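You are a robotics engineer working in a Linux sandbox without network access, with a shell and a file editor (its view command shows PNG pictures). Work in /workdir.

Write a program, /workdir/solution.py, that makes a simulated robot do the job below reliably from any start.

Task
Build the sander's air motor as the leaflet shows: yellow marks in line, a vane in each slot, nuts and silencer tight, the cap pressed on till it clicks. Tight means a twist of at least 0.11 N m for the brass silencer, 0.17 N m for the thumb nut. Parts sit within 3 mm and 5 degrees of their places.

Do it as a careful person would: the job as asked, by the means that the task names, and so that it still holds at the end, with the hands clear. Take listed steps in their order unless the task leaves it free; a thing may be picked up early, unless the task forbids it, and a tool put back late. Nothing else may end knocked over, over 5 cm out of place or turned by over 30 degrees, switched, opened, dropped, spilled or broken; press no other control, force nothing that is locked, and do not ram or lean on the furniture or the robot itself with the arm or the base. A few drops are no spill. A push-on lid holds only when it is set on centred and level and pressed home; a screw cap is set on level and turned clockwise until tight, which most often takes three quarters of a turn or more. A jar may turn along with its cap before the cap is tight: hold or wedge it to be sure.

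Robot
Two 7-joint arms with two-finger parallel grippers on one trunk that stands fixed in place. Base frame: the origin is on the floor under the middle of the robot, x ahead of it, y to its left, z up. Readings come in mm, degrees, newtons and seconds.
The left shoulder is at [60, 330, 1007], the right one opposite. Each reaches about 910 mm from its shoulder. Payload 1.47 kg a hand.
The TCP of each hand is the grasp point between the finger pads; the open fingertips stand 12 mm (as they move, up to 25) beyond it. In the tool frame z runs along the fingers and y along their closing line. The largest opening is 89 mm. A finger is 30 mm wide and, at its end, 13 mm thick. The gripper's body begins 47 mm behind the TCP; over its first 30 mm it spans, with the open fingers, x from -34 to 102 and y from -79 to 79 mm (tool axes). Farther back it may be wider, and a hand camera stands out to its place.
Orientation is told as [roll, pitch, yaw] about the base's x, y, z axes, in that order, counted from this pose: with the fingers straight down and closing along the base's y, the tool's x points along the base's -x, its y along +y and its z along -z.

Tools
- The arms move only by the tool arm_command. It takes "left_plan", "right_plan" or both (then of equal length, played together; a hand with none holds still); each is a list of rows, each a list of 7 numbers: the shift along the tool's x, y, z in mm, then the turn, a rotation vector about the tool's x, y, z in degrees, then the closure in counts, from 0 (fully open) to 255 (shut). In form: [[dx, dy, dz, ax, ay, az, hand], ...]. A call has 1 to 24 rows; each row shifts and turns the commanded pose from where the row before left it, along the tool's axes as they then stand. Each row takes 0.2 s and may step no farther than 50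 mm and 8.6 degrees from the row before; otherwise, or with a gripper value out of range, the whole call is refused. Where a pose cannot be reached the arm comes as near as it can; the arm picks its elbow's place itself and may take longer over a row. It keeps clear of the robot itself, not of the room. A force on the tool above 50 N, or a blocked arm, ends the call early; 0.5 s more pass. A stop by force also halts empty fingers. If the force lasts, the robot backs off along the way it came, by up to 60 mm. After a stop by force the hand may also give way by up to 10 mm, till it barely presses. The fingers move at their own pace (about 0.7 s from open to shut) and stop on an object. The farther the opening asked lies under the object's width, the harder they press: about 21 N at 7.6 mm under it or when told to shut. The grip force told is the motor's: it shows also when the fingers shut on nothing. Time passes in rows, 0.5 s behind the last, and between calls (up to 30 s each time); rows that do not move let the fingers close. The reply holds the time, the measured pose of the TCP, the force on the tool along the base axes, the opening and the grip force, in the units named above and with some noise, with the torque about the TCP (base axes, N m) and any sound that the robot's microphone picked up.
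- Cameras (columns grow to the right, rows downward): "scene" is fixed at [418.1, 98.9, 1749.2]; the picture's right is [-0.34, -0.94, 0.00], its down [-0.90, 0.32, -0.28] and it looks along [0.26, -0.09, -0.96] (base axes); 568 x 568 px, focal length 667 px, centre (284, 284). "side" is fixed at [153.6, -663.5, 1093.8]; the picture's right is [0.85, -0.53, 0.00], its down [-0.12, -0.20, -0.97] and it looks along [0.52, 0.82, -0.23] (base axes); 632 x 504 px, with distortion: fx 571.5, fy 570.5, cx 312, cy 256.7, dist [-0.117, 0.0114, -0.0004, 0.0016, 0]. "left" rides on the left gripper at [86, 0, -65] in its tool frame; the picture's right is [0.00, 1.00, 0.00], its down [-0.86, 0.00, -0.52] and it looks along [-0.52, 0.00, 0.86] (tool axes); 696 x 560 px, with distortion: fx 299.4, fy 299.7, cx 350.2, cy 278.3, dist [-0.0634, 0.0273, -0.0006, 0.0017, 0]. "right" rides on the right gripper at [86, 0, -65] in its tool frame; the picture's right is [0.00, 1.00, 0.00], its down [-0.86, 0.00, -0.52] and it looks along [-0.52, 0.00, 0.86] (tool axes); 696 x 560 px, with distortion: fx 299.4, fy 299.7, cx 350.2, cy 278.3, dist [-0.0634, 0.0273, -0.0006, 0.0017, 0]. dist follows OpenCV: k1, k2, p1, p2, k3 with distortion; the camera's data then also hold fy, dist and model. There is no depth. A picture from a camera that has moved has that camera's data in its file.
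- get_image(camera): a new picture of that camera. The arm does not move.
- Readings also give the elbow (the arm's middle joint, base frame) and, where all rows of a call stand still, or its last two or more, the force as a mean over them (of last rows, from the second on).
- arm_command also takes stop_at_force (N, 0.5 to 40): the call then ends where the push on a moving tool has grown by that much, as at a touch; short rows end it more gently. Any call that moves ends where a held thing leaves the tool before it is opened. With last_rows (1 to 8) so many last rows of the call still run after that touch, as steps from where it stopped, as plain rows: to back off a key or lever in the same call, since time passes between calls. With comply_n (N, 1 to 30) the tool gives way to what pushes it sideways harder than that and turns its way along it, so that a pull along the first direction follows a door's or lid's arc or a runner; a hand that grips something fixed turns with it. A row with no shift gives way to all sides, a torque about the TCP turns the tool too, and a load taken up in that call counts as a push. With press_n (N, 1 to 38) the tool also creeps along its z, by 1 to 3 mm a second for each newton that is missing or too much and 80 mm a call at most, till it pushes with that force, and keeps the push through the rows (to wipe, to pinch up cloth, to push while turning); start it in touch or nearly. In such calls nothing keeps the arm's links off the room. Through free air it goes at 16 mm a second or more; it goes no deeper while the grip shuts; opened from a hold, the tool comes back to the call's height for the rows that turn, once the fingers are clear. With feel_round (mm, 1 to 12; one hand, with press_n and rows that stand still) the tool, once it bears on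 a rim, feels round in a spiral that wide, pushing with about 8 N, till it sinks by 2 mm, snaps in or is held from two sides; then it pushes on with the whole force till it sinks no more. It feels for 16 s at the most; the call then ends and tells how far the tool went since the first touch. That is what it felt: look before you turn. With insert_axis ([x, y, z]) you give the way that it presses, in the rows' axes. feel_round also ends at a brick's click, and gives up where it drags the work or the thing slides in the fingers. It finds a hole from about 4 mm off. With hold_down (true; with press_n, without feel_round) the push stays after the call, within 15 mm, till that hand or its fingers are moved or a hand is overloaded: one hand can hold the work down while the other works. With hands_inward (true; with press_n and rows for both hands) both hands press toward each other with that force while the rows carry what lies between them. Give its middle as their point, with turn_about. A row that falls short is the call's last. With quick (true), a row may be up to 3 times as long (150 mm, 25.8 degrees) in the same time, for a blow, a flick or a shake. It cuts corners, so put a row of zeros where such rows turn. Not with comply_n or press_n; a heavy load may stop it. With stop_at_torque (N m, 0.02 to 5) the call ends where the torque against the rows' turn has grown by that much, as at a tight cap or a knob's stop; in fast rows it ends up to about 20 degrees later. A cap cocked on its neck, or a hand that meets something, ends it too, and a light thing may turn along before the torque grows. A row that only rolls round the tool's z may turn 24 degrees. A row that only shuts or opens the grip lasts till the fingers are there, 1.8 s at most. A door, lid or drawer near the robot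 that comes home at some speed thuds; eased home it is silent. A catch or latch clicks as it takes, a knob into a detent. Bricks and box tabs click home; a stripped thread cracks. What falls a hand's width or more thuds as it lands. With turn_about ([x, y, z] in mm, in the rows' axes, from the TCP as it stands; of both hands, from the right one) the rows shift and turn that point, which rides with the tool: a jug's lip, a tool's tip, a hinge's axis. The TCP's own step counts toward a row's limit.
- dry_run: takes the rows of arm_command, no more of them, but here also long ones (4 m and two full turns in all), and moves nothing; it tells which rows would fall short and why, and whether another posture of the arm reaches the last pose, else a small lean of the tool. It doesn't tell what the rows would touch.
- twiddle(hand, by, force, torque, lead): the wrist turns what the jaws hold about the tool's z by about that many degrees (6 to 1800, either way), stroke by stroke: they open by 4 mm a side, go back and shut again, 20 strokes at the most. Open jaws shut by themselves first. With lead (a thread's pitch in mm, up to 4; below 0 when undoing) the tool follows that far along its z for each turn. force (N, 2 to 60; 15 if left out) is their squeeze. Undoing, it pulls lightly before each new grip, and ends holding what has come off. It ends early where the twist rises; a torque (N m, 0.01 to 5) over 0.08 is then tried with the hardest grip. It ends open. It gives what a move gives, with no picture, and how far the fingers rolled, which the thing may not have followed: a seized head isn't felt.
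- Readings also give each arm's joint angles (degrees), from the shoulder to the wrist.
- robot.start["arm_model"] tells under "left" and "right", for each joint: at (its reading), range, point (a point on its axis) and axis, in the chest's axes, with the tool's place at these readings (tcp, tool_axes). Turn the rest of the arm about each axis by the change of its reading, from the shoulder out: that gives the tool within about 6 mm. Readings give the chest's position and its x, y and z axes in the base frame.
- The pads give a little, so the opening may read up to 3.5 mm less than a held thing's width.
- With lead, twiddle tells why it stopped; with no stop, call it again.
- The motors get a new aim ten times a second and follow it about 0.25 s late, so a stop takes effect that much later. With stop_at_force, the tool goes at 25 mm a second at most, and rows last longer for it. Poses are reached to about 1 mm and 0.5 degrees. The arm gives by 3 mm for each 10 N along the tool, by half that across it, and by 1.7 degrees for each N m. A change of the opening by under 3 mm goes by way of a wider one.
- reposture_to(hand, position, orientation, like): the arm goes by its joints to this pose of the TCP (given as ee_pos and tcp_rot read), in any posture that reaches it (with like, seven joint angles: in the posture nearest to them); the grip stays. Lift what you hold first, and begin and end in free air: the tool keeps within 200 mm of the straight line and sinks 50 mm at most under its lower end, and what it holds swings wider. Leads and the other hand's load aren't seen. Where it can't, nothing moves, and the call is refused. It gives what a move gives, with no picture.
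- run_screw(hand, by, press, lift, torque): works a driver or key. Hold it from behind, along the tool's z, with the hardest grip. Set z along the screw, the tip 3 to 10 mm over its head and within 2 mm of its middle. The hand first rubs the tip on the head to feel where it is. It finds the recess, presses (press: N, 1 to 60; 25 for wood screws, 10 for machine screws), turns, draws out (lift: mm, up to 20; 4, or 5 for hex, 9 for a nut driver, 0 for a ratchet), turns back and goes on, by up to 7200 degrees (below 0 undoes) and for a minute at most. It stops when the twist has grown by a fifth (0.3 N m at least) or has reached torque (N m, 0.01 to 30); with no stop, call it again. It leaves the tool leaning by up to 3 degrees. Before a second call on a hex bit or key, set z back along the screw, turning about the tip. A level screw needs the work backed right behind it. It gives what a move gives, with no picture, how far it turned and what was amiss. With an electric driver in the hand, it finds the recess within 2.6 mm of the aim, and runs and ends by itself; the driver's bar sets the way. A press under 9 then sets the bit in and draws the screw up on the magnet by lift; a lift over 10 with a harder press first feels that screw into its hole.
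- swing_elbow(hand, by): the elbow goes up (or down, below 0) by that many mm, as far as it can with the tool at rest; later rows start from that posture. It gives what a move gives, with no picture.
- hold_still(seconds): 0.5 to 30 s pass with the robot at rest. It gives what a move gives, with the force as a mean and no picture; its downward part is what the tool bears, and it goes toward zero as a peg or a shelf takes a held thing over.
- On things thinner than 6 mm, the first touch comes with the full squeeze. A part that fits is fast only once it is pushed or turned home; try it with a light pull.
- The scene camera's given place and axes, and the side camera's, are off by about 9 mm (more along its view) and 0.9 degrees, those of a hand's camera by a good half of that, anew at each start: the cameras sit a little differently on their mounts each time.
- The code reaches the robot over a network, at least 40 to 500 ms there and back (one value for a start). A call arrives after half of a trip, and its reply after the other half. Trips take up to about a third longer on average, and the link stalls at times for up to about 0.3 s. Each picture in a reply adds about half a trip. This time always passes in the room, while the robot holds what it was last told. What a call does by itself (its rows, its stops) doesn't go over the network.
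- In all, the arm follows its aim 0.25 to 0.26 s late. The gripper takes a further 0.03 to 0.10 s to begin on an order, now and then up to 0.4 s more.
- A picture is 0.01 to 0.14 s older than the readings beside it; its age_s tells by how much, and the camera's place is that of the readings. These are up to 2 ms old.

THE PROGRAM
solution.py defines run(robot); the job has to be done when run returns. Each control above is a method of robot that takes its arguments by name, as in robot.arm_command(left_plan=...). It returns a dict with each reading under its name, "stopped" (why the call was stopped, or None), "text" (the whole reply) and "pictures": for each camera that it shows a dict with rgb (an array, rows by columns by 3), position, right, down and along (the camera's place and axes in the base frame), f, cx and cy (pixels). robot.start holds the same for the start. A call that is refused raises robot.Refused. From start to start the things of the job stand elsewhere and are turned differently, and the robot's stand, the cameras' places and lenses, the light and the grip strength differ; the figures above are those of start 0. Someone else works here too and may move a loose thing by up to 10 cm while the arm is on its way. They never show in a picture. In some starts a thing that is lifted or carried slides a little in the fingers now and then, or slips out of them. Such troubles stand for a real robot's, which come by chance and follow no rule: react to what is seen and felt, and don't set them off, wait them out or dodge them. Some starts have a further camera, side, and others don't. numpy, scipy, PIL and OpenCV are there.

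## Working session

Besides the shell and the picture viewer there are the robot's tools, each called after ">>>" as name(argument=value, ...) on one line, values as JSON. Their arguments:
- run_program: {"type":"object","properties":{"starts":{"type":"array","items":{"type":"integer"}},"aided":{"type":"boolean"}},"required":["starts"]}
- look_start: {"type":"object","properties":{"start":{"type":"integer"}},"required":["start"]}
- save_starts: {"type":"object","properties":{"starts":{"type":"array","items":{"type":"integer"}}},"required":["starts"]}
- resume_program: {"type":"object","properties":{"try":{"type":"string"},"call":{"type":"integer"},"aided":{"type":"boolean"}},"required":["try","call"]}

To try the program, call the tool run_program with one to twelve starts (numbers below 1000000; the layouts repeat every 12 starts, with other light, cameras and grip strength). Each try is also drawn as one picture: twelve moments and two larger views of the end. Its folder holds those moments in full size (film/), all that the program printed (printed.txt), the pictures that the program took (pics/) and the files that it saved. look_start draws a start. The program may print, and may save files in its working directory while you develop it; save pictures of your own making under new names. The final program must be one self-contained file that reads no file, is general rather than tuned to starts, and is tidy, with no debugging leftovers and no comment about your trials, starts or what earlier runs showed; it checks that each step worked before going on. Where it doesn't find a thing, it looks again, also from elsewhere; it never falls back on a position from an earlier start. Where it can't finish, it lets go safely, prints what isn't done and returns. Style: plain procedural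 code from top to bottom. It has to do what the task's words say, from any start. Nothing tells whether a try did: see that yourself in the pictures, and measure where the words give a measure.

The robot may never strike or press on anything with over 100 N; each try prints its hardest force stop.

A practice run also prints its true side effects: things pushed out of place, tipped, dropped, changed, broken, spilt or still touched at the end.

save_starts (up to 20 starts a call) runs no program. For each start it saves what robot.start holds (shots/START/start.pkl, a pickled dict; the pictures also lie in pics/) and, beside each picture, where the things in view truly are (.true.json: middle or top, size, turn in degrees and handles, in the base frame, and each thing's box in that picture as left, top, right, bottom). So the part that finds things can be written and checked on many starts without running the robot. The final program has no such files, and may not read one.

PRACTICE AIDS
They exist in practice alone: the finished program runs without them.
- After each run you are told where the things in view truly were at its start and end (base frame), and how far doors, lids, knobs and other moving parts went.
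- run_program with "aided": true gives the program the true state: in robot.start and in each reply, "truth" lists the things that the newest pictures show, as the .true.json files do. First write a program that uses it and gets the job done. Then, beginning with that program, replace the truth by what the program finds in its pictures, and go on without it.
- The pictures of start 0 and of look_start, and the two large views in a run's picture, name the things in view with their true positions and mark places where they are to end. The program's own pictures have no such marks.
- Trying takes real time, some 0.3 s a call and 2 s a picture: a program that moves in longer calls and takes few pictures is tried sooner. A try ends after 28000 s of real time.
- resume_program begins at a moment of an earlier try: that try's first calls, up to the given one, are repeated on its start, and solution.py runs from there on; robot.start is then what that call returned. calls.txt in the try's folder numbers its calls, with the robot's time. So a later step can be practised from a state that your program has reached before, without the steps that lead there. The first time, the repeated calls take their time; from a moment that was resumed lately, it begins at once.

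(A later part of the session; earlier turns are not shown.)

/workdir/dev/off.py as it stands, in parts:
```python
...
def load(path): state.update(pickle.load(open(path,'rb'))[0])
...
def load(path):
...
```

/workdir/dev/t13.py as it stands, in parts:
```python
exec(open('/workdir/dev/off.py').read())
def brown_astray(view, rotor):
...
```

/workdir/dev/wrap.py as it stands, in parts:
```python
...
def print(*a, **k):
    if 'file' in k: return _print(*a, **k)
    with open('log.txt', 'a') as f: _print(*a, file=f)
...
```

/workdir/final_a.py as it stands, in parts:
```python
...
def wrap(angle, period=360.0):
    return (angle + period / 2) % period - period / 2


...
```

>>> run_program(starts=[124,125,126,127,128,129,130,131,132,133,134,135])

```text
start 124: the program ran to its end; ended at 920 s after 379 calls; force stops 0; side effects: none; picture: runs/036_start124/film.png
truly, at the start (base frame, mm): ball bearing middle [613.0, 201.0, 745.0], turned -82.0 degrees; ball bearing middle [693.0, 171.0, 745.0], turned -106.0 degrees; slotted rotor middle [859.0, 167.0, 784.0], turned -105.0 degrees; motor cylinder middle [677.0, 313.0, 756.0], turned -92.0 degrees; rotor vane middle [521.0, -145.0, 764.0], turned 3.0 degrees; rotor vane middle [523.0, -183.0, 764.0], turned 3.0 degrees; rotor vane middle [525.0, -221.0, 764.0], turned 3.0 degrees; rotor vane middle [527.0, -259.0, 764.0], turned 3.0 degrees; rotor vane middle [529.0, -297.0, 764.0], turned 3.0 degrees; end plate middle [609.0, -205.0, 748.0], turned -98.0 degrees; thumb nut middle [716.0, -176.0, 749.0], turned -61.0 degrees; thumb nut middle [769.0, -138.0, 749.0], turned -88.0 degrees; dust cap middle [710.0, -299.0, 747.0], turned -107.0 degrees; brass silencer middle [843.0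, 109.0, 786.0], turned -105.0 degrees; vane block middle [525.0, -221.0, 750.0], turned -87.0 degrees
truly, at the end (base frame, mm): ball bearing middle [680.0, 59.0, 773.0], turned -91.0 degrees; ball bearing middle [680.0, 59.0, 820.0], turned -117.0 degrees; slotted rotor middle [680.0, 59.0, 790.0], turned 172.0 degrees; motor cylinder middle [680.0, 60.0, 794.0], turned -90.0 degrees; rotor vane middle [673.0, 46.0, 794.0], turned 65.0 degrees; rotor vane middle [691.0, 48.0, 794.0], turned 137.0 degrees; rotor vane middle [665.0, 61.0, 794.0], turned -6.0 degrees; rotor vane middle [693.0, 67.0, 794.0], turned -149.0 degrees; rotor vane middle [677.0, 74.0, 794.0], turned -77.0 degrees; end plate middle [680.0, 59.0, 818.0], turned -90.0 degrees; thumb nut middle [680.0, 15.0, 829.0], turned -70.0 degrees; thumb nut middle [680.0, 105.0, 829.0], turned -88.0 degrees; dust cap middle [680.0, 59.0, 829.0], turned -76.0 degrees; brass silencer middle [680.0, -34.0, 792.0], turned 103.0 degrees; vane block middle [525.0, -221.0, 750.0], turned -87.0 degrees
nut 2: the nut slipped in the fingers; trying again
The air motor is built.

start 125: the program ran to its end; ended at 780 s after 337 calls; force stops 0; side effects: none; picture: runs/036_start125/film.png
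truly, at the start (base frame, mm): ball bearing middle [529.0, 196.0, 745.0], turned -103.0 degrees; ball bearing middle [627.0, 330.0, 745.0], turned -53.0 degrees; slotted rotor middle [845.0, 211.0, 784.0], turned -129.0 degrees; motor cylinder middle [680.0, 226.0, 756.0], turned -107.0 degrees; rotor vane middle [535.0, -179.0, 764.0], turned 19.0 degrees; rotor vane middle [548.0, -215.0, 764.0], turned 19.0 degrees; rotor vane middle [560.0, -251.0, 764.0], turned 19.0 degrees; rotor vane middle [572.0, -287.0, 764.0], turned 19.0 degrees; rotor vane middle [584.0, -323.0, 764.0], turned 19.0 degrees; end plate middle [581.0, -64.0, 748.0], turned -57.0 degrees; thumb nut middle [814.0, -70.0, 749.0], turned -85.0 degrees; thumb nut middle [804.0, -198.0, 749.0], turned -56.0 degrees; dust cap middle [740.0, -322.0, 747.0], turned -86.0 degrees; brass silencer middle [808.0, 164.0, 786.0], turned -129.0 degrees; vane block middle [560.0, -251.0, 750.0], turned -71.0 degrees
truly, at the end (base frame, mm): ball bearing middle [679.0, 60.0, 820.0], turned -113.0 degrees; ball bearing middle [679.0, 60.0, 773.0], turned -90.0 degrees; slotted rotor middle [679.0, 60.0, 790.0], turned 21.0 degrees; motor cylinder middle [680.0, 60.0, 794.0], turned -90.0 degrees; rotor vane middle [694.0, 65.0, 794.0], turned -156.0 degrees; rotor vane middle [679.0, 75.0, 794.0], turned -84.0 degrees; rotor vane middle [666.0, 64.0, 794.0], turned -12.0 degrees; rotor vane middle [671.0, 47.0, 794.0], turned 60.0 degrees; rotor vane middle [689.0, 48.0, 794.0], turned 131.0 degrees; end plate middle [680.0, 60.0, 818.0], turned -90.0 degrees; thumb nut middle [680.0, 105.0, 829.0], turned -84.0 degrees; thumb nut middle [680.0, 15.0, 829.0], turned -65.0 degrees; dust cap middle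 [680.0, 59.0, 829.0], turned -57.0 degrees; brass silencer middle [680.0, -34.0, 792.0], turned 15.0 degrees; vane block middle [559.0, -251.0, 750.0], turned -71.0 degrees
The air motor is built.

start 126: the program ran to its end; ended at 814 s after 331 calls; force stops 0; side effects: none; picture: runs/036_start126/film.png
truly, at the start (base frame, mm): ball bearing middle [529.0, 166.0, 745.0], turned -87.0 degrees; ball bearing middle [535.0, 289.0, 745.0], turned -53.0 degrees; slotted rotor middle [797.0, 161.0, 784.0], turned -73.0 degrees; motor cylinder middle [696.0, 217.0, 756.0], turned -106.0 degrees; rotor vane middle [574.0, -12.0, 764.0], turned -14.0 degrees; rotor vane middle [565.0, -49.0, 764.0], turned -14.0 degrees; rotor vane middle [556.0, -86.0, 764.0], turned -14.0 degrees; rotor vane middle [547.0, -123.0, 764.0], turned -14.0 degrees; rotor vane middle [537.0, -160.0, 764.0], turned -14.0 degrees; end plate middle [665.0, -147.0, 748.0], turned -94.0 degrees; thumb nut middle [791.0, -136.0, 749.0], turned -63.0 degrees; thumb nut middle [885.0, -112.0, 749.0], turned -92.0 degrees; dust cap middle [719.0, -280.0, 747.0], turned -73.0 degrees; brass silencer middle [814.0, 104.0, 786.0], turned -73.0 degrees; vane block middle [556.0, -86.0, 750.0], turned -104.0 degrees
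truly, at the end (base frame, mm): ball bearing middle [680.0, 59.0, 820.0], turned -92.0 degrees; ball bearing middle [680.0, 59.0, 773.0], turned -68.0 degrees; slotted rotor middle [680.0, 59.0, 790.0], turned 17.0 degrees; motor cylinder middle [680.0, 60.0, 794.0], turned -90.0 degrees; rotor vane middle [694.0, 64.0, 794.0], turned -160.0 degrees; rotor vane middle [680.0, 74.0, 794.0], turned -88.0 degrees; rotor vane middle [666.0, 64.0, 794.0], turned -17.0 degrees; rotor vane middle [671.0, 47.0, 794.0], turned 54.0 degrees; rotor vane middle [689.0, 46.0, 794.0], turned 126.0 degrees; end plate middle [680.0, 60.0, 818.0], turned -90.0 degrees; thumb nut middle [680.0, 15.0, 829.0], turned -74.0 degrees; thumb nut middle [680.0, 105.0, 829.0], turned -75.0 degrees; dust cap middle [680.0, 60.0, 827.0], turned -58.0 degrees; brass silencer middle [680.0, -34.0, 792.0], turned 132.0 degrees
end plate: the plate could not be gripped; trying again
The air motor is built.

start 127: the program ran to its end; ended at 972 s after 349 calls; force stops 0; side effects: none; picture: runs/036_start127/film.png
truly, at the start (base frame, mm): ball bearing middle [708.0, 193.0, 745.0], turned -81.0 degrees; ball bearing middle [599.0, 299.0, 745.0], turned -96.0 degrees; slotted rotor middle [847.0, 149.0, 784.0], turned -97.0 degrees; motor cylinder middle [758.0, 304.0, 756.0], turned -118.0 degrees; rotor vane middle [602.0, -84.0, 764.0], turned 1.0 degrees; rotor vane middle [603.0, -122.0, 764.0], turned 1.0 degrees; rotor vane middle [604.0, -160.0, 764.0], turned 1.0 degrees; rotor vane middle [605.0, -198.0, 764.0], turned 1.0 degrees; rotor vane middle [605.0, -236.0, 764.0], turned 1.0 degrees; end plate middle [713.0, -130.0, 748.0], turned -74.0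 degrees; thumb nut middle [846.0, -133.0, 749.0], turned -80.0 degrees; thumb nut middle [895.0, -128.0, 749.0], turned -85.0 degrees; dust cap middle [718.0, -245.0, 747.0], turned -97.0 degrees; brass silencer middle [840.0, 89.0, 786.0], turned -97.0 degrees; vane block middle [604.0, -160.0, 750.0], turned -89.0 degrees
truly, at the end (base frame, mm): ball bearing middle [680.0, 60.0, 820.0], turned -99.0 degrees; ball bearing middle [680.0, 60.0, 773.0], turned -114.0 degrees; slotted rotor middle [680.0, 60.0, 790.0], turned 172.0 degrees; motor cylinder middle [680.0, 60.0, 794.0], turned -90.0 degrees; rotor vane middle [673.0, 46.0, 794.0], turned 64.0 degrees; rotor vane middle [691.0, 49.0, 794.0], turned 136.0 degrees; rotor vane middle [693.0, 67.0, 794.0], turned -149.0 degrees; rotor vane middle [677.0, 75.0, 794.0], turned -77.0 degrees; rotor vane middle [666.0, 62.0, 794.0], turned -6.0 degrees; end plate middle [680.0, 60.0, 818.0], turned -90.0 degrees; thumb nut middle [680.0, 15.0, 829.0], turned -96.0 degrees; thumb nut middle [680.0, 105.0, 829.0], turned -86.0 degrees; dust cap middle [680.0, 60.0, 829.0], turned -82.0 degrees; brass silencer middle [680.0, -34.0, 792.0], turned 121.0 degrees
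vane 1: the vane slipped in the fingers; trying again
end plate: the plate slipped in the fingers; trying again
The air motor is built.

start 128: the program ran to its end; ended at 799 s after 325 calls; force stops 0; side effects: none; picture: runs/036_start128/film.png
truly, at the start (base frame, mm): ball bearing middle [565.0, 102.0, 745.0], turned -98.0 degrees; ball bearing middle [556.0, 227.0, 745.0], turned -70.0 degrees; slotted rotor middle [853.0, 235.0, 784.0], turned -89.0 degrees; motor cylinder middle [706.0, 202.0, 756.0], turned -67.0 degrees; rotor vane middle [594.0, -127.0, 764.0], turned 1.0 degrees; rotor vane middle [595.0, -165.0, 764.0], turned 1.0 degrees; rotor vane middle [596.0, -203.0, 764.0], turned 1.0 degrees; rotor vane middle [597.0, -241.0, 764.0], turned 1.0 degrees; rotor vane middle [597.0, -279.0, 764.0], turned 1.0 degrees; end plate middle [822.0, -40.0, 748.0], turned -120.0 degrees; thumb nut middle [707.0, -89.0, 749.0], turned -75.0 degrees; thumb nut middle [702.0, -216.0, 749.0], turned -71.0 degrees; dust cap middle [688.0, -323.0, 747.0], turned -103.0 degrees; brass silencer middle [854.0, 175.0, 786.0], turned -89.0 degrees; vane block middle [596.0, -203.0, 750.0], turned -89.0 degrees
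truly, at the end (base frame, mm): ball bearing middle [680.0, 59.0, 773.0], turned -90.0 degrees; ball bearing middle [680.0, 59.0, 820.0], turned -90.0 degrees; slotted rotor middle [680.0, 59.0, 790.0], turned 174.0 degrees; motor cylinder middle [680.0, 60.0, 794.0], turned -90.0 degrees; rotor vane middle [673.0, 45.0, 794.0], turned 66.0 degrees; rotor vane middle [691.0, 49.0, 794.0], turned 141.0 degrees; rotor vane middle [693.0, 67.0, 794.0], turned -147.0 degrees; rotor vane middle [677.0, 74.0, 794.0], turned -75.0 degrees; rotor vane middle [665.0, 61.0, 794.0], turned -5.0 degrees; end plate middle [680.0, 59.0, 818.0], turned -90.0 degrees; thumb nut middle [680.0, 105.0, 829.0], turned -102.0 degrees; thumb nut middle [680.0, 15.0, 829.0], turned -71.0 degrees; dust cap middle [680.0, 59.0, 829.0], turned -72.0 degrees; brass silencer middle [680.0, -34.0, 792.0], turned 102.0 degrees; vane block middle [595.0, -205.0, 750.0], turned -89.0 degrees
The air motor is built.

start 129: the program ran to its end; ended at 791 s after 330 calls; force stops 0; side effects: none; picture: runs/036_start129/film.png
truly, at the start (base frame, mm): ball bearing middle [573.0, 177.0, 745.0], turned -91.0 degrees; ball bearing middle [619.0, 304.0, 745.0], turned -119.0 degrees; slotted rotor middle [871.0, 172.0, 784.0], turned -114.0 degrees; motor cylinder middle [739.0, 236.0, 756.0], turned -83.0 degrees; rotor vane middle [563.0, -117.0, 764.0], turned -4.0 degrees; rotor vane middle [560.0, -155.0, 764.0], turned -4.0 degrees; rotor vane middle [557.0, -193.0, 764.0], turned -4.0 degrees; rotor vane middle [554.0, -231.0, 764.0], turned -4.0 degrees; rotor vane middle [551.0, -269.0, 764.0], turned -4.0 degrees; end plate middle [722.0, -196.0, 748.0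], turned -93.0 degrees; thumb nut middle [766.0, -5.0, 749.0], turned -95.0 degrees; thumb nut middle [770.0, -101.0, 749.0], turned -65.0 degrees; dust cap middle [745.0, -318.0, 747.0], turned -60.0 degrees; brass silencer middle [846.0, 117.0, 786.0], turned -114.0 degrees; vane block middle [557.0, -193.0, 750.0], turned -94.0 degrees
truly, at the end (base frame, mm): ball bearing middle [680.0, 59.0, 820.0], turned -88.0 degrees; ball bearing middle [680.0, 59.0, 773.0], turned -135.0 degrees; slotted rotor middle [680.0, 59.0, 790.0], turned 26.0 degrees; motor cylinder middle [680.0, 60.0, 794.0], turned -90.0 degrees; rotor vane middle [678.0, 74.0, 794.0], turned -79.0 degrees; rotor vane middle [673.0, 46.0, 794.0], turned 62.0 degrees; rotor vane middle [665.0, 62.0, 794.0], turned -8.0 degrees; rotor vane middle [691.0, 48.0, 794.0], turned 134.0 degrees; rotor vane middle [694.0, 66.0, 794.0], turned -151.0 degrees; end plate middle [680.0, 60.0, 818.0], turned -90.0 degrees; thumb nut middle [680.0, 105.0, 829.0], turned -106.0 degrees; thumb nut middle [680.0, 15.0, 829.0], turned -74.0 degrees; dust cap middle [680.0, 60.0, 827.0], turned -29.0 degrees; brass silencer middle [680.0, -34.0, 792.0], turned 82.0 degrees; vane block middle [557.0, -194.0, 750.0], turned -94.0 degrees
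The air motor is built.

start 130: the program ran to its end; ended at 876 s after 326 calls; force stops 0; side effects: none; picture: runs/036_start130/film.png
truly, at the start (base frame, mm): ball bearing middle [609.0, 208.0, 745.0], turned -99.0 degrees; ball bearing middle [578.0, 327.0, 745.0], turned -100.0 degrees; slotted rotor middle [779.0, 264.0, 784.0], turned -95.0 degrees; motor cylinder middle [651.0, 315.0, 756.0], turned -83.0 degrees; rotor vane middle [576.0, -114.0, 764.0], turned -14.0 degrees; rotor vane middle [566.0, -151.0, 764.0], turned -14.0 degrees; rotor vane middle [557.0, -188.0, 764.0], turned -14.0 degrees; rotor vane middle [547.0, -225.0, 764.0], turned -14.0 degrees; rotor vane middle [538.0, -262.0, 764.0], turned -14.0 degrees; end plate middle [679.0, -150.0, 748.0], turned -99.0 degrees; thumb nut middle [816.0, -76.0, 749.0], turned -121.0 degrees; thumb nut middle [761.0, -184.0, 749.0], turned -88.0 degrees; dust cap middle [725.0, -329.0, 747.0], turned -83.0 degrees; brass silencer middle [773.0, 204.0, 786.0], turned -95.0 degrees; vane block middle [557.0, -188.0, 750.0], turned -104.0 degrees
truly, at the end (base frame, mm): ball bearing middle [680.0, 59.0, 773.0], turned -112.0 degrees; ball bearing middle [680.0, 59.0, 820.0], turned -135.0 degrees; slotted rotor middle [680.0, 59.0, 790.0], turned -119.0 degrees; motor cylinder middle [680.0, 60.0, 794.0], turned -90.0 degrees; rotor vane middle [665.0, 62.0, 794.0], turned -10.0 degrees; rotor vane middle [691.0, 47.0, 794.0], turned 134.0 degrees; rotor vane middle [672.0, 46.0, 794.0], turned 62.0 degrees; rotor vane middle [694.0, 66.0, 794.0], turned -155.0 degrees; rotor vane middle [678.0, 74.0, 794.0], turned -82.0 degrees; end plate middle [680.0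, 59.0, 818.0], turned -90.0 degrees; thumb nut middle [680.0, 105.0, 829.0], turned -119.0 degrees; thumb nut middle [680.0, 15.0, 829.0], turned -99.0 degrees; dust cap middle [680.0, 59.0, 827.0], turned -54.0 degrees; brass silencer middle [680.0, -34.0, 792.0], turned 59.0 degrees; vane block middle [557.0, -186.0, 750.0], turned -105.0 degrees
The air motor is built.

start 131: the program ran to its end; ended at 808 s after 346 calls; force stops 0; side effects: none; picture: runs/036_start131/film.png
truly, at the start (base frame, mm): ball bearing middle [585.0, 155.0, 745.0], turned -72.0 degrees; ball bearing middle [609.0, 322.0, 745.0], turned -74.0 degrees; slotted rotor middle [828.0, 207.0, 784.0], turned -124.0 degrees; motor cylinder middle [670.0, 205.0, 756.0], turned -68.0 degrees; rotor vane middle [582.0, -132.0, 764.0], turned 8.0 degrees; rotor vane middle [587.0, -169.0, 764.0], turned 8.0 degrees; rotor vane middle [593.0, -207.0, 764.0], turned 8.0 degrees; rotor vane middle [598.0, -245.0, 764.0], turned 8.0 degrees; rotor vane middle [604.0, -282.0, 764.0], turned 8.0 degrees; end plate middle [687.0, -155.0, 748.0], turned -95.0 degrees; thumb nut middle [791.0, -114.0, 749.0], turned -122.0 degrees; thumb nut middle [779.0, -239.0, 749.0], turned -54.0 degrees; dust cap middle [708.0, -289.0, 747.0], turned -113.0 degrees; brass silencer middle [794.0, 157.0, 786.0], turned -124.0 degrees; vane block middle [593.0, -207.0, 750.0], turned -82.0 degrees
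truly, at the end (base frame, mm): ball bearing middle [680.0, 59.0, 773.0], turned -68.0 degrees; ball bearing middle [680.0, 59.0, 820.0], turned -113.0 degrees; slotted rotor middle [680.0, 59.0, 790.0], turned 162.0 degrees; motor cylinder middle [680.0, 60.0, 794.0], turned -90.0 degrees; rotor vane middle [666.0, 64.0, 794.0], turned -17.0 degrees; rotor vane middle [680.0, 74.0, 794.0], turned -88.0 degrees; rotor vane middle [671.0, 47.0, 794.0], turned 56.0 degrees; rotor vane middle [689.0, 46.0, 794.0], turned 129.0 degrees; rotor vane middle [695.0, 64.0, 794.0], turned -160.0 degrees; end plate middle [680.0, 59.0, 818.0], turned -90.0 degrees; thumb nut middle [680.0, 105.0, 829.0], turned -121.0 degrees; thumb nut middle [680.0, 15.0, 829.0], turned -68.0 degrees; dust cap middle [680.0, 60.0, 829.0], turned -99.0 degrees; brass silencer middle [680.0, -34.0, 792.0], turned 31.0 degrees; vane block middle [592.0, -207.0, 750.0], turned -82.0 degrees
The air motor is built.

start 132: the program ran to its end; ended at 1142 s after 415 calls; force stops 0; side effects: none; picture: runs/036_start132/film.png
truly, at the start (base frame, mm): ball bearing middle [556.0, 184.0, 745.0], turned -111.0 degrees; ball bearing middle [570.0, 269.0, 745.0], turned -127.0 degrees; slotted rotor middle [847.0, 190.0, 784.0], turned -95.0 degrees; motor cylinder middle [684.0, 273.0, 756.0], turned -123.0 degrees; rotor vane middle [545.0, -54.0, 764.0], turned 12.0 degrees; rotor vane middle [553.0, -91.0, 764.0], turned 12.0 degrees; rotor vane middle [561.0, -128.0, 764.0], turned 12.0 degrees; rotor vane middle [569.0, -165.0, 764.0], turned 12.0 degrees; rotor vane middle [577.0, -203.0, 764.0], turned 12.0 degrees; end plate middle [675.0, -140.0, 748.0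], turned -101.0 degrees; thumb nut middle [824.0, -53.0, 749.0], turned -101.0 degrees; thumb nut middle [780.0, -192.0, 749.0], turned -123.0 degrees; dust cap middle [724.0, -268.0, 747.0], turned -59.0 degrees; brass silencer middle [842.0, 131.0, 786.0], turned -95.0 degrees; vane block middle [561.0, -128.0, 750.0], turned -78.0 degrees
truly, at the end (base frame, mm): ball bearing middle [679.0, 60.0, 820.0], turned -101.0 degrees; ball bearing middle [679.0, 60.0, 773.0], turned -135.0 degrees; slotted rotor middle [679.0, 60.0, 790.0], turned 27.0 degrees; motor cylinder middle [680.0, 60.0, 794.0], turned -90.0 degrees; rotor vane middle [677.0, 75.0, 794.0], turned -77.0 degrees; rotor vane middle [665.0, 62.0, 794.0], turned -9.0 degrees; rotor vane middle [672.0, 46.0, 794.0], turned 64.0 degrees; rotor vane middle [690.0, 49.0, 794.0], turned 139.0 degrees; rotor vane middle [693.0, 67.0, 794.0], turned -150.0 degrees; end plate middle [680.0, 60.0, 818.0], turned -90.0 degrees; thumb nut middle [680.0, 105.0, 829.0], turned -115.0 degrees; thumb nut middle [680.0, 15.0, 829.0], turned -132.0 degrees; dust cap middle [680.0, 60.0, 827.0], turned -44.0 degrees; brass silencer middle [680.0, -34.0, 792.0], turned 129.0 degrees
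vane 5: the vane slipped in the fingers; trying again
vane 5: the vane is not in its slot; trying again
upper bearing: the bearing does not sit at its place; trying again
The air motor is built.

start 133: the program ran to its end; ended at 835 s after 352 calls; force stops 0; side effects: none; picture: runs/036_start133/film.png
truly, at the start (base frame, mm): ball bearing middle [539.0, 158.0, 745.0], turned -111.0 degrees; ball bearing middle [537.0, 259.0, 745.0], turned -116.0 degrees; slotted rotor middle [798.0, 223.0, 784.0], turned -60.0 degrees; motor cylinder middle [677.0, 251.0, 756.0], turned -123.0 degrees; rotor vane middle [524.0, -108.0, 764.0], turned 2.0 degrees; rotor vane middle [526.0, -146.0, 764.0], turned 2.0 degrees; rotor vane middle [527.0, -184.0, 764.0], turned 2.0 degrees; rotor vane middle [529.0, -222.0, 764.0], turned 2.0 degrees; rotor vane middle [531.0, -260.0, 764.0], turned 2.0 degrees; end plate middle [643.0, -183.0, 748.0], turned -57.0 degrees; thumb nut middle [724.0, -88.0, 749.0], turned -92.0 degrees; thumb nut middle [805.0, -168.0, 749.0], turned -62.0 degrees; dust cap middle [701.0, -293.0, 747.0], turned -73.0 degrees; brass silencer middle [828.0, 171.0, 786.0], turned -60.0 degrees; vane block middle [527.0, -184.0, 750.0], turned -88.0 degrees
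truly, at the end (base frame, mm): ball bearing middle [680.0, 59.0, 820.0], turned -111.0 degrees; ball bearing middle [679.0, 60.0, 773.0], turned -135.0 degrees; slotted rotor middle [680.0, 59.0, 790.0], turned 94.0 degrees; motor cylinder middle [680.0, 60.0, 794.0], turned -90.0 degrees; rotor vane middle [679.0, 74.0, 794.0], turned -83.0 degrees; rotor vane middle [666.0, 63.0, 794.0], turned -14.0 degrees; rotor vane middle [671.0, 47.0, 794.0], turned 59.0 degrees; rotor vane middle [690.0, 47.0, 794.0], turned 131.0 degrees; rotor vane middle [693.0, 65.0, 794.0], turned -155.0 degrees; end plate middle [680.0, 60.0, 818.0], turned -90.0 degrees; thumb nut middle [680.0, 105.0, 829.0], turned -150.0 degrees; thumb nut middle [680.0, 15.0, 829.0], turned -73.0 degrees; dust cap middle [680.0, 59.0, 829.0], turned -42.0 degrees; brass silencer middle [680.0, -34.0, 792.0], turned 151.0 degrees; vane block middle [528.0, -182.0, 750.0], turned -88.0 degrees
cap: the cap does not go in; trying again
The air motor is built.

start 134: the program ran to its end; ended at 780 s after 308 calls; force stops 0; side effects: none; picture: runs/036_start134/film.png
truly, at the start (base frame, mm): ball bearing middle [536.0, 222.0, 745.0], turned -104.0 degrees; ball bearing middle [625.0, 284.0, 745.0], turned -77.0 degrees; slotted rotor middle [782.0, 190.0, 784.0], turned -84.0 degrees; motor cylinder middle [738.0, 313.0, 756.0], turned -123.0 degrees; rotor vane middle [594.0, -159.0, 764.0], turned 1.0 degrees; rotor vane middle [595.0, -197.0, 764.0], turned 1.0 degrees; rotor vane middle [596.0, -235.0, 764.0], turned 1.0 degrees; rotor vane middle [597.0, -273.0, 764.0], turned 1.0 degrees; rotor vane middle [598.0, -311.0, 764.0], turned 1.0 degrees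; end plate middle [700.0, -142.0, 748.0], turned -84.0 degrees; thumb nut middle [803.0, -10.0, 749.0], turned -67.0 degrees; thumb nut middle [747.0, -236.0, 749.0], turned -69.0 degrees; dust cap middle [702.0, -314.0, 747.0], turned -82.0 degrees; brass silencer middle [788.0, 130.0, 786.0], turned -84.0 degrees; vane block middle [596.0, -235.0, 750.0], turned -89.0 degrees
truly, at the end (base frame, mm): ball bearing middle [680.0, 59.0, 820.0], turned -115.0 degrees; ball bearing middle [680.0, 60.0, 773.0], turned -90.0 degrees; slotted rotor middle [679.0, 59.0, 790.0], turned 90.0 degrees; motor cylinder middle [680.0, 60.0, 794.0], turned -90.0 degrees; rotor vane middle [695.0, 65.0, 794.0], turned -158.0 degrees; rotor vane middle [679.0, 75.0, 794.0], turned -86.0 degrees; rotor vane middle [666.0, 64.0, 794.0], turned -14.0 degrees; rotor vane middle [671.0, 47.0, 794.0], turned 56.0 degrees; rotor vane middle [689.0, 47.0, 794.0], turned 129.0 degrees; end plate middle [680.0, 60.0, 818.0], turned -90.0 degrees; thumb nut middle [680.0, 105.0, 829.0], turned -71.0 degrees; thumb nut middle [680.0, 15.0, 829.0], turned -93.0 degrees; dust cap middle [680.0, 59.0, 829.0], turned -51.0 degrees; brass silencer middle [680.0, -34.0, 792.0], turned 59.0 degrees; vane block middle [596.0, -234.0, 750.0], turned -89.0 degrees
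end plate: the plate could not be gripped; trying again
The air motor is built.

start 135: the program ran to its end; ended at 1044 s after 416 calls; force stops 0; side effects: none; picture: runs/036_start135/film.png
truly, at the start (base frame, mm): ball bearing middle [612.0, 144.0, 745.0], turned -84.0 degrees; ball bearing middle [578.0, 236.0, 745.0], turned -97.0 degrees; slotted rotor middle [776.0, 294.0, 784.0], turned -58.0 degrees; motor cylinder middle [676.0, 310.0, 756.0], turned -83.0 degrees; rotor vane middle [553.0, -65.0, 764.0], turned 10.0 degrees; rotor vane middle [560.0, -102.0, 764.0], turned 10.0 degrees; rotor vane middle [566.0, -140.0, 764.0], turned 10.0 degrees; rotor vane middle [572.0, -177.0, 764.0], turned 10.0 degrees; rotor vane middle [578.0, -215.0, 764.0], turned 10.0 degrees; end plate middle [708.0, -167.0, 748.0], turned -75.0 degrees; thumb nut middle [786.0, -31.0, 749.0], turned -109.0 degrees; thumb nut middle [788.0, -205.0, 749.0], turned -82.0 degrees; dust cap middle [610.0, -297.0, 747.0], turned -94.0 degrees; brass silencer middle [807.0, 243.0, 786.0], turned -58.0 degrees; vane block middle [566.0, -140.0, 750.0], turned -80.0 degrees
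truly, at the end (base frame, mm): ball bearing middle [679.0, 60.0, 820.0], turned -113.0 degrees; ball bearing middle [679.0, 60.0, 773.0], turned -112.0 degrees; slotted rotor middle [679.0, 60.0, 790.0], turned 92.0 degrees; motor cylinder middle [680.0, 60.0, 794.0], turned -90.0 degrees; rotor vane middle [679.0, 75.0, 794.0], turned -84.0 degrees; rotor vane middle [666.0, 63.0, 794.0], turned -14.0 degrees; rotor vane middle [671.0, 47.0, 794.0], turned 60.0 degrees; rotor vane middle [694.0, 65.0, 794.0], turned -158.0 degrees; rotor vane middle [689.0, 48.0, 794.0], turned 132.0 degrees; end plate middle [680.0, 60.0, 818.0], turned -90.0 degrees; thumb nut middle [680.0, 105.0, 829.0], turned 88.0 degrees; thumb nut middle [680.0, 15.0, 829.0], turned -90.0 degrees; dust cap middle [680.0, 60.0, 829.0], turned -64.0 degrees; brass silencer middle [680.0, -34.0, 792.0], turned 106.0 degrees; vane block middle [565.0, -138.0, 750.0], turned -80.0 degrees
nut 2: the nut does not sit at its place; trying again
nut 2: the nut could not be gripped; trying again
nut 2: the nut could not be gripped; trying again
nut 2: the nut could not be gripped; trying again
The air motor is built.
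```

View /workdir/runs/036_start133/film.png

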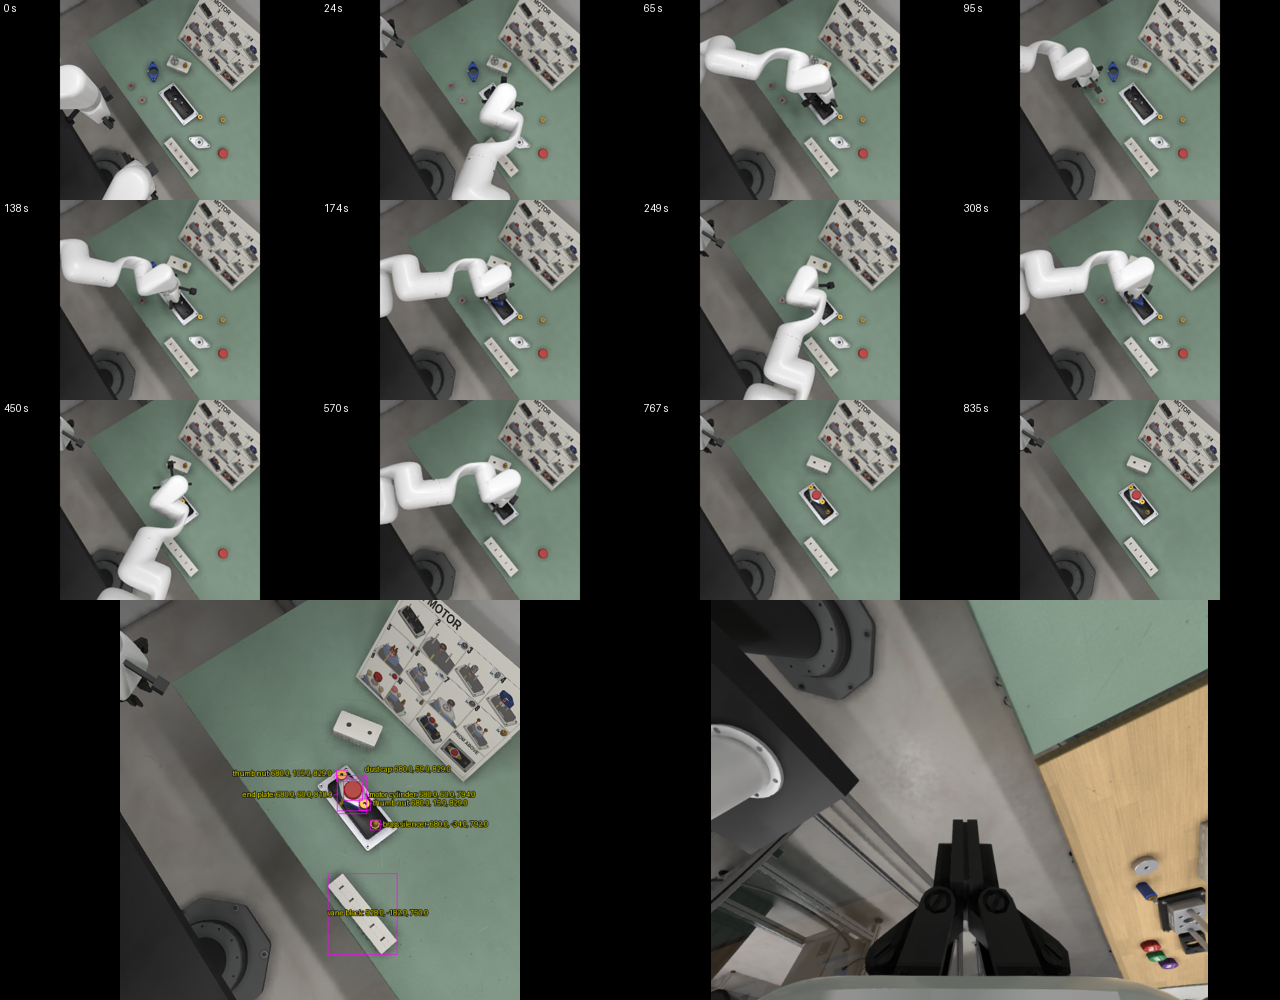

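```bash
cd /workdir; ls runs/036_start133 runs/036_start133/film; ls runs/036_start133/pics | grep png | tr '\n' ' '; sed -n '1,3p;270,330p' runs/036_start133/calls.txt | cut -c1-200
```

```text
runs/036_start133:
calls.txt
film
film.png
pics
printed.txt
solution.py

runs/036_start133/film:
00_0s.png
01_24s.png
02_65s.png
03_95s.png
04_138s.png
05_174s.png
06_249s.png
07_308s.png
08_450s.png
09_570s.png
10_767s.png
11_835s.png
000_left.png 000_right.png 000_scene.png 000_side.png 004_scene.png 007_right.png 009_right.png 012_right.png 014_right.png 017_right.png 026_left.png 028_left.png 031_left.png 033_left.png 036_left.png 043_scene.png 046_left.png 063_left.png 066_left.png 078_left.png 081_left.png 105_left.png 106_left.png 110_right.png 116_right.png 123_right.png 126_right.png 132_right.png 139_right.png 141_right.png 148_right.png 155_right.png 157_right.png 164_right.png 170_right.png 173_right.png 179_right.png 186_right.png 197_left.png 198_left.png 202_right.png 213_right.png 216_left.png 231_left.png 235_right.png 247_right.png 249_right.png 261_right.png 302_right.png 342_right.png 352_right.png 360_left.png 371_left.png 1 4.3 s arm_command
2 8.5 s arm_command
3 8.6 s get_image
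270 658.2 s arm_command
271 659.0 s arm_command
272 660.7 s arm_command
273 661.5 s arm_command
274 663.2 s arm_command
275 664.7 s arm_command
276 666.1 s arm_command
277 667.1 s arm_command
278 668.9 s arm_command
279 669.6 s arm_command
280 671.1 s arm_command
281 671.9 s arm_command
282 673.3 s arm_command
283 674.2 s arm_command
284 676.2 s arm_command
285 677.1 s arm_command
286 678.9 s arm_command
287 684.5 s arm_command
288 686.2 s arm_command
289 687.0 s arm_command
290 690.6 s arm_command
291 696.0 s arm_command
292 697.2 s arm_command
293 698.0 s arm_command
294 699.0 s arm_command
295 700.2 s arm_command
296 702.0 s arm_command
297 702.1 s get_image
298 704.5 s arm_command
299 706.3 s arm_command
300 708.0 s arm_command
301 709.3 s arm_command
302 713.1 s arm_command
303 713.9 s arm_command
304 716.7 s arm_command
305 717.7 s arm_command
306 718.9 s arm_command
307 719.0 s get_image
308 723.5 s arm_command
309 727.3 s arm_command
310 730.2 s arm_command
311 732.8 s arm_command
312 734.2 s arm_command
313 738.6 s arm_command
314 738.7 s get_image
315 740.6 s arm_command
316 742.4 s arm_command
317 743.4 s arm_command
318 744.6 s arm_command
319 748.3 s arm_command
320 749.1 s arm_command
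321 752.2 s arm_command
322 759.8 s arm_command
323 761.0 s arm_command
324 762.2 s arm_command
325 762.3 s get_image
326 766.8 s arm_command
327 771.3 s arm_command
328 773.7 s arm_command
329 777.0 s arm_command
330 780.2 s arm_command
```

```bash
cd /workdir; export OMP_NUM_THREADS=1; cat > dev/t14.py <<'E'
exec(open('/workdir/dev/off.py').read())
first=True
for d in sorted(glob.glob('runs/03[2-5]_*')):
    best=None
    for p in sorted(glob.glob(d+'/v*.pkl')):
        v=pickle.load(open(p,'rb')); T=v['truth'] or []
        va=[t for t in T if t['name'].endswith('vane') and np.hypot(t['centre'][0]-680,t['centre'][1]-60)<20 and t['centre'][2]<796]
        ro=[t for t in T if t['name'].endswith('rotor')]
        if len(va)==5 and ro: best=(p,va,ro[0])
    if best:
        p,va,ro=best
        if first: print(va[0]); first=False
        key=[k for k in ro if 'turn' in k or 'yaw' in k][0]
        print(d[5:],'rotor tilt',ro['tilt'],'vane tilt',[t['tilt'] for t in va],'yaw dev',[round(wrap(t[key]-ro[key],36),1) for t in va],'r',[round(float(np.hypot(*np.subtract(t['centre'],ro['centre'])[:2])),1) for t in va])
E
python3 dev/t14.py | cut -c1-260
```

```text
{'name': 'rotor vane', 'centre': [665.0, 62.0, 794.0], 'size': [12.0, 4.0, 31.0], 'yaw': -9.0, 'tilt': 1, 'foot_top_z': [778.0, 809.0]}
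032_start0 rotor tilt 0 vane tilt [1, 1, 1, 1, 1] yaw dev [2.0, 3.0, 1.0, 4.0, 4.0] r [15.3, 15.1, 14.8, 15.6, 15.7]
032_start1 rotor tilt 0 vane tilt [1, 1, 1, 1, 1] yaw dev [3.0, 3.0, 2.0, 3.0, 3.0] r [15.0, 14.9, 15.0, 14.9, 15.8]
032_start10 rotor tilt 0 vane tilt [1, 1, 1, 1, 1] yaw dev [3.0, 2.0, 4.0, 2.0, 1.0] r [15.2, 16.0, 14.6, 15.3, 14.9]
032_start11 rotor tilt 0 vane tilt [1, 1, 1, 1, 1] yaw dev [3.0, 3.0, 0.0, 3.0, 3.0] r [14.0, 15.7, 15.6, 14.6, 14.8]
032_start2 rotor tilt 0 vane tilt [1, 1, 1, 1, 179] yaw dev [3.0, 2.0, 0.0, 0.0, 4.0] r [15.7, 15.1, 14.1, 14.3, 15.6]
032_start3 rotor tilt 0 vane tilt [1, 1, 1, 1, 1] yaw dev [2.0, 2.0, 2.0, 2.0, 2.0] r [15.0, 15.0, 14.9, 14.6, 15.0]
032_start4 rotor tilt 0 vane tilt [1, 1, 1, 1, 1] yaw dev [1.0, 3.0, 3.0, 0.0, 0.0] r [15.3, 15.3, 15.1, 14.8, 15.6]
032_start5 rotor tilt 0 vane tilt [1, 1, 1, 1, 1] yaw dev [2.0, 3.0, 0.0, 3.0, 2.0] r [15.0, 15.0, 15.2, 15.5, 15.8]
032_start6 rotor tilt 0 vane tilt [1, 1, 1, 1, 1] yaw dev [2.0, 3.0, 2.0, 1.0, 3.0] r [14.3, 15.1, 14.3, 16.3, 17.0]
032_start7 rotor tilt 0 vane tilt [1, 1, 1, 1, 1] yaw dev [2.0, 2.0, 1.0, 1.0, 1.0] r [16.1, 14.3, 14.9, 15.1, 14.1]
032_start8 rotor tilt 0 vane tilt [1, 1, 1, 1, 1] yaw dev [3.0, 2.0, 0.0, 3.0, 4.0] r [16.1, 14.3, 15.3, 14.9, 15.7]
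032_start9 rotor tilt 0 vane tilt [1, 1, 1, 1, 1] yaw dev [3.0, 3.0, 4.0, 0.0, 4.0] r [13.3, 15.3, 16.3, 16.2, 15.0]
033_start1 rotor tilt 0 vane tilt [1, 1, 1, 1, 1] yaw dev [3.0, 1.0, 2.0, 1.0, 3.0] r [14.0, 14.3, 15.8, 13.9, 15.0]
033_start2 rotor tilt 0 vane tilt [1, 1, 1, 1, 1] yaw dev [2.0, 3.0, 3.0, 2.0, 3.0] r [15.2, 15.0, 14.6, 15.3, 15.6]
033_start3 rotor tilt 0 vane tilt [1, 1, 1, 1, 1] yaw dev [1.0, 2.0, 1.0, 2.0, 0.0] r [14.4, 15.6, 15.0, 15.2, 14.6]
033_start4 rotor tilt 0 vane tilt [1, 1, 1, 1, 1] yaw dev [0.0, 3.0, 2.0, 1.0, 3.0] r [15.7, 14.3, 14.8, 15.0, 15.6]
033_start6 rotor tilt 0 vane tilt [1, 1, 1, 1, 1] yaw dev [2.0, 0.0, 2.0, 0.0, 0.0] r [15.1, 14.1, 16.3, 15.7, 15.2]
033_start8 rotor tilt 0 vane tilt [1, 1, 179, 1, 1] yaw dev [3.0, 4.0, 3.0, 2.0, 3.0] r [15.6, 15.8, 15.0, 14.9, 14.9]
033_start9 rotor tilt 0 vane tilt [1, 1, 1, 1, 1] yaw dev [1.0, 3.0, 1.0, 1.0, 4.0] r [15.0, 15.0, 14.3, 16.0, 15.8]
034_start1 rotor tilt 0 vane tilt [1, 1, 1, 1, 1] yaw dev [2.0, 1.0, 0.0, 3.0, 1.0] r [16.0, 14.6, 14.4, 14.9, 15.2]
034_start10 rotor tilt 0 vane tilt [1, 1, 1, 1, 1] yaw dev [1.0, 3.0, 3.0, 1.0, 3.0] r [14.3, 15.7, 14.9, 14.3, 15.1]
034_start4 rotor tilt 0 vane tilt [1, 1, 1, 1, 1] yaw dev [-1.0, 0.0, 0.0, 0.0, 1.0] r [14.0, 14.9, 15.3, 14.3, 15.0]
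034_start6 rotor tilt 0 vane tilt [1, 1, 1, 1, 1] yaw dev [3.0, 3.0, 4.0, 4.0, 2.0] r [15.0, 14.9, 15.8, 15.8, 14.9]
034_start7 rotor tilt 0 vane tilt [1, 1, 1, 1, 179] yaw dev [0.0, 2.0, 3.0, 0.0, 0.0] r [13.3, 15.3, 16.0, 15.2, 14.9]
034_start9 rotor tilt 0 vane tilt [1, 1, 1, 1, 179] yaw dev [2.0, 1.0, 2.0, 2.0, 1.0] r [15.1, 15.2, 14.3, 14.9, 15.3]
035_start0 rotor tilt 0 vane tilt [1, 1, 1, 1, 1] yaw dev [1.0, 3.0, 1.0, 1.0, 1.0] r [15.1, 15.3, 16.1, 14.8, 15.6]
035_start10 rotor tilt 0 vane tilt [1, 1, 1, 1, 1] yaw dev [2.0, -1.0, 0.0, 0.0, 2.0] r [16.0, 14.6, 14.4, 14.3, 14.9]
035_start11 rotor tilt 0 vane tilt [1, 1, 1, 1, 179] yaw dev [3.0, 0.0, 3.0, 3.0, 2.0] r [14.1, 14.1, 15.7, 16.3, 15.7]
035_start2 rotor tilt 0 vane tilt [1, 179, 1, 1, 1] yaw dev [2.0, 2.0, 1.0, 3.0, 2.0] r [14.3, 15.3, 15.2, 15.6, 15.1]
035_start3 rotor tilt 0 vane tilt [1, 1, 1, 1, 1] yaw dev [2.0, 2.0, 1.0, 1.0, 1.0] r [15.2, 15.0, 14.6, 15.6, 15.0]
035_start5 rotor tilt 0 vane tilt [1, 1, 1, 1, 1] yaw dev [1.0, 0.0, 3.0, 1.0, 1.0] r [15.0, 15.0, 15.0, 14.9, 15.2]
```

```bash
cd /workdir; for s in 126 134 132 135; do echo "== $s"; ls runs/036_start$s/pics | grep png | sed 's/.png//; s/_left/L/; s/_right/R/; s/_scene/S/' | tr '\n' ' '; echo; done
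```

```text
== 126
000L 000R 000S 000_side 004S 007R 009R 012R 014R 017R 026L 028L 031L 033L 036L 043S 046L 070L 073L 085L 088L 101L 102L 106R 112R 119R 122R 129R 135R 138R 144R 151R 153R 160R 167R 169R 175R 182R 193L 194L 203L 204L 213L 214L 217R 219S 221R 232R 235L 250L 254R 266R 268R 280R 321R 332R 339L 351L 
== 134
000L 000R 000S 000_side 004S 007R 009R 012R 014R 017R 026L 028L 031L 033L 036L 043S 046L 056L 062L 065L 077L 080L 093L 094L 098R 104R 112R 114R 121R 128R 130R 137R 143R 146R 152R 159R 161R 168R 175R 186L 187L 192R 194S 196R 207R 210L 226L 229R 241R 244R 256R 296R 307R 314L 326L 
== 132
000L 000R 000S 000_side 004S 007R 009R 012R 014R 017R 026L 028L 031L 033L 036L 043S 046L 064L 066L 079L 081L 094L 095L 099R 106R 113R 115R 122R 130R 132R 139R 146R 148R 155R 164R 166R 173R 180R 212R 215L 217L 220L 222S 224L 226L 228L 243S 245R 247R 249R 251R 258R 264R 276L 277L 282R 293R 297L 305L 307L 309L 312L 314S 317L 319L 321L 323L 338L 341R 353R 355R 367R 409R 419R 427L 438L 
== 135
000L 000R 000S 000_side 004S 007R 009R 012R 014R 017R 025L 028L 031L 033L 036L 043S 046L 063L 066L 078L 080L 106L 107L 111R 117R 124R 126R 133R 140R 142R 149R 156R 158R 165R 171R 174R 180R 190R 201L 202L 206R 217R 221L 237L 241R 253R 255R 264R 268L 270L 272L 275S 277L 279L 281L 287S 290L 292L 294L 301S 303L 305L 307L 314S 316L 318L 320L 327S 330L 332L 334L 347S 349R 351R 353R 366R 369L 371L 374L 410R 421R 428L 440L 
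```

```bash
cd /workdir; python3 - <<'E'
import cv2,numpy as np
L=[(126,'217_right'),(126,'221_right'),(134,'192_right'),(134,'196_right'),(132,'305_left'),(132,'309_left'),(135,'264_right'),(135,'270_left'),(135,'279_left'),(135,'332_left')]
ims=[]
for s,n in L:
    im=cv2.imread(f'runs/036_start{s}/pics/{n}.png')[110:430,188:508]; im=cv2.resize(im,(240,240),interpolation=cv2.INTER_AREA); cv2.putText(im,f'{s} {n}',(3,14),0,.5,(0,255,255),1); ims.append(im)
cv2.imwrite('view/a.png',np.vstack([np.hstack(ims[:5]),np.hstack(ims[5:])]))
E
```

```text
(no output)
```

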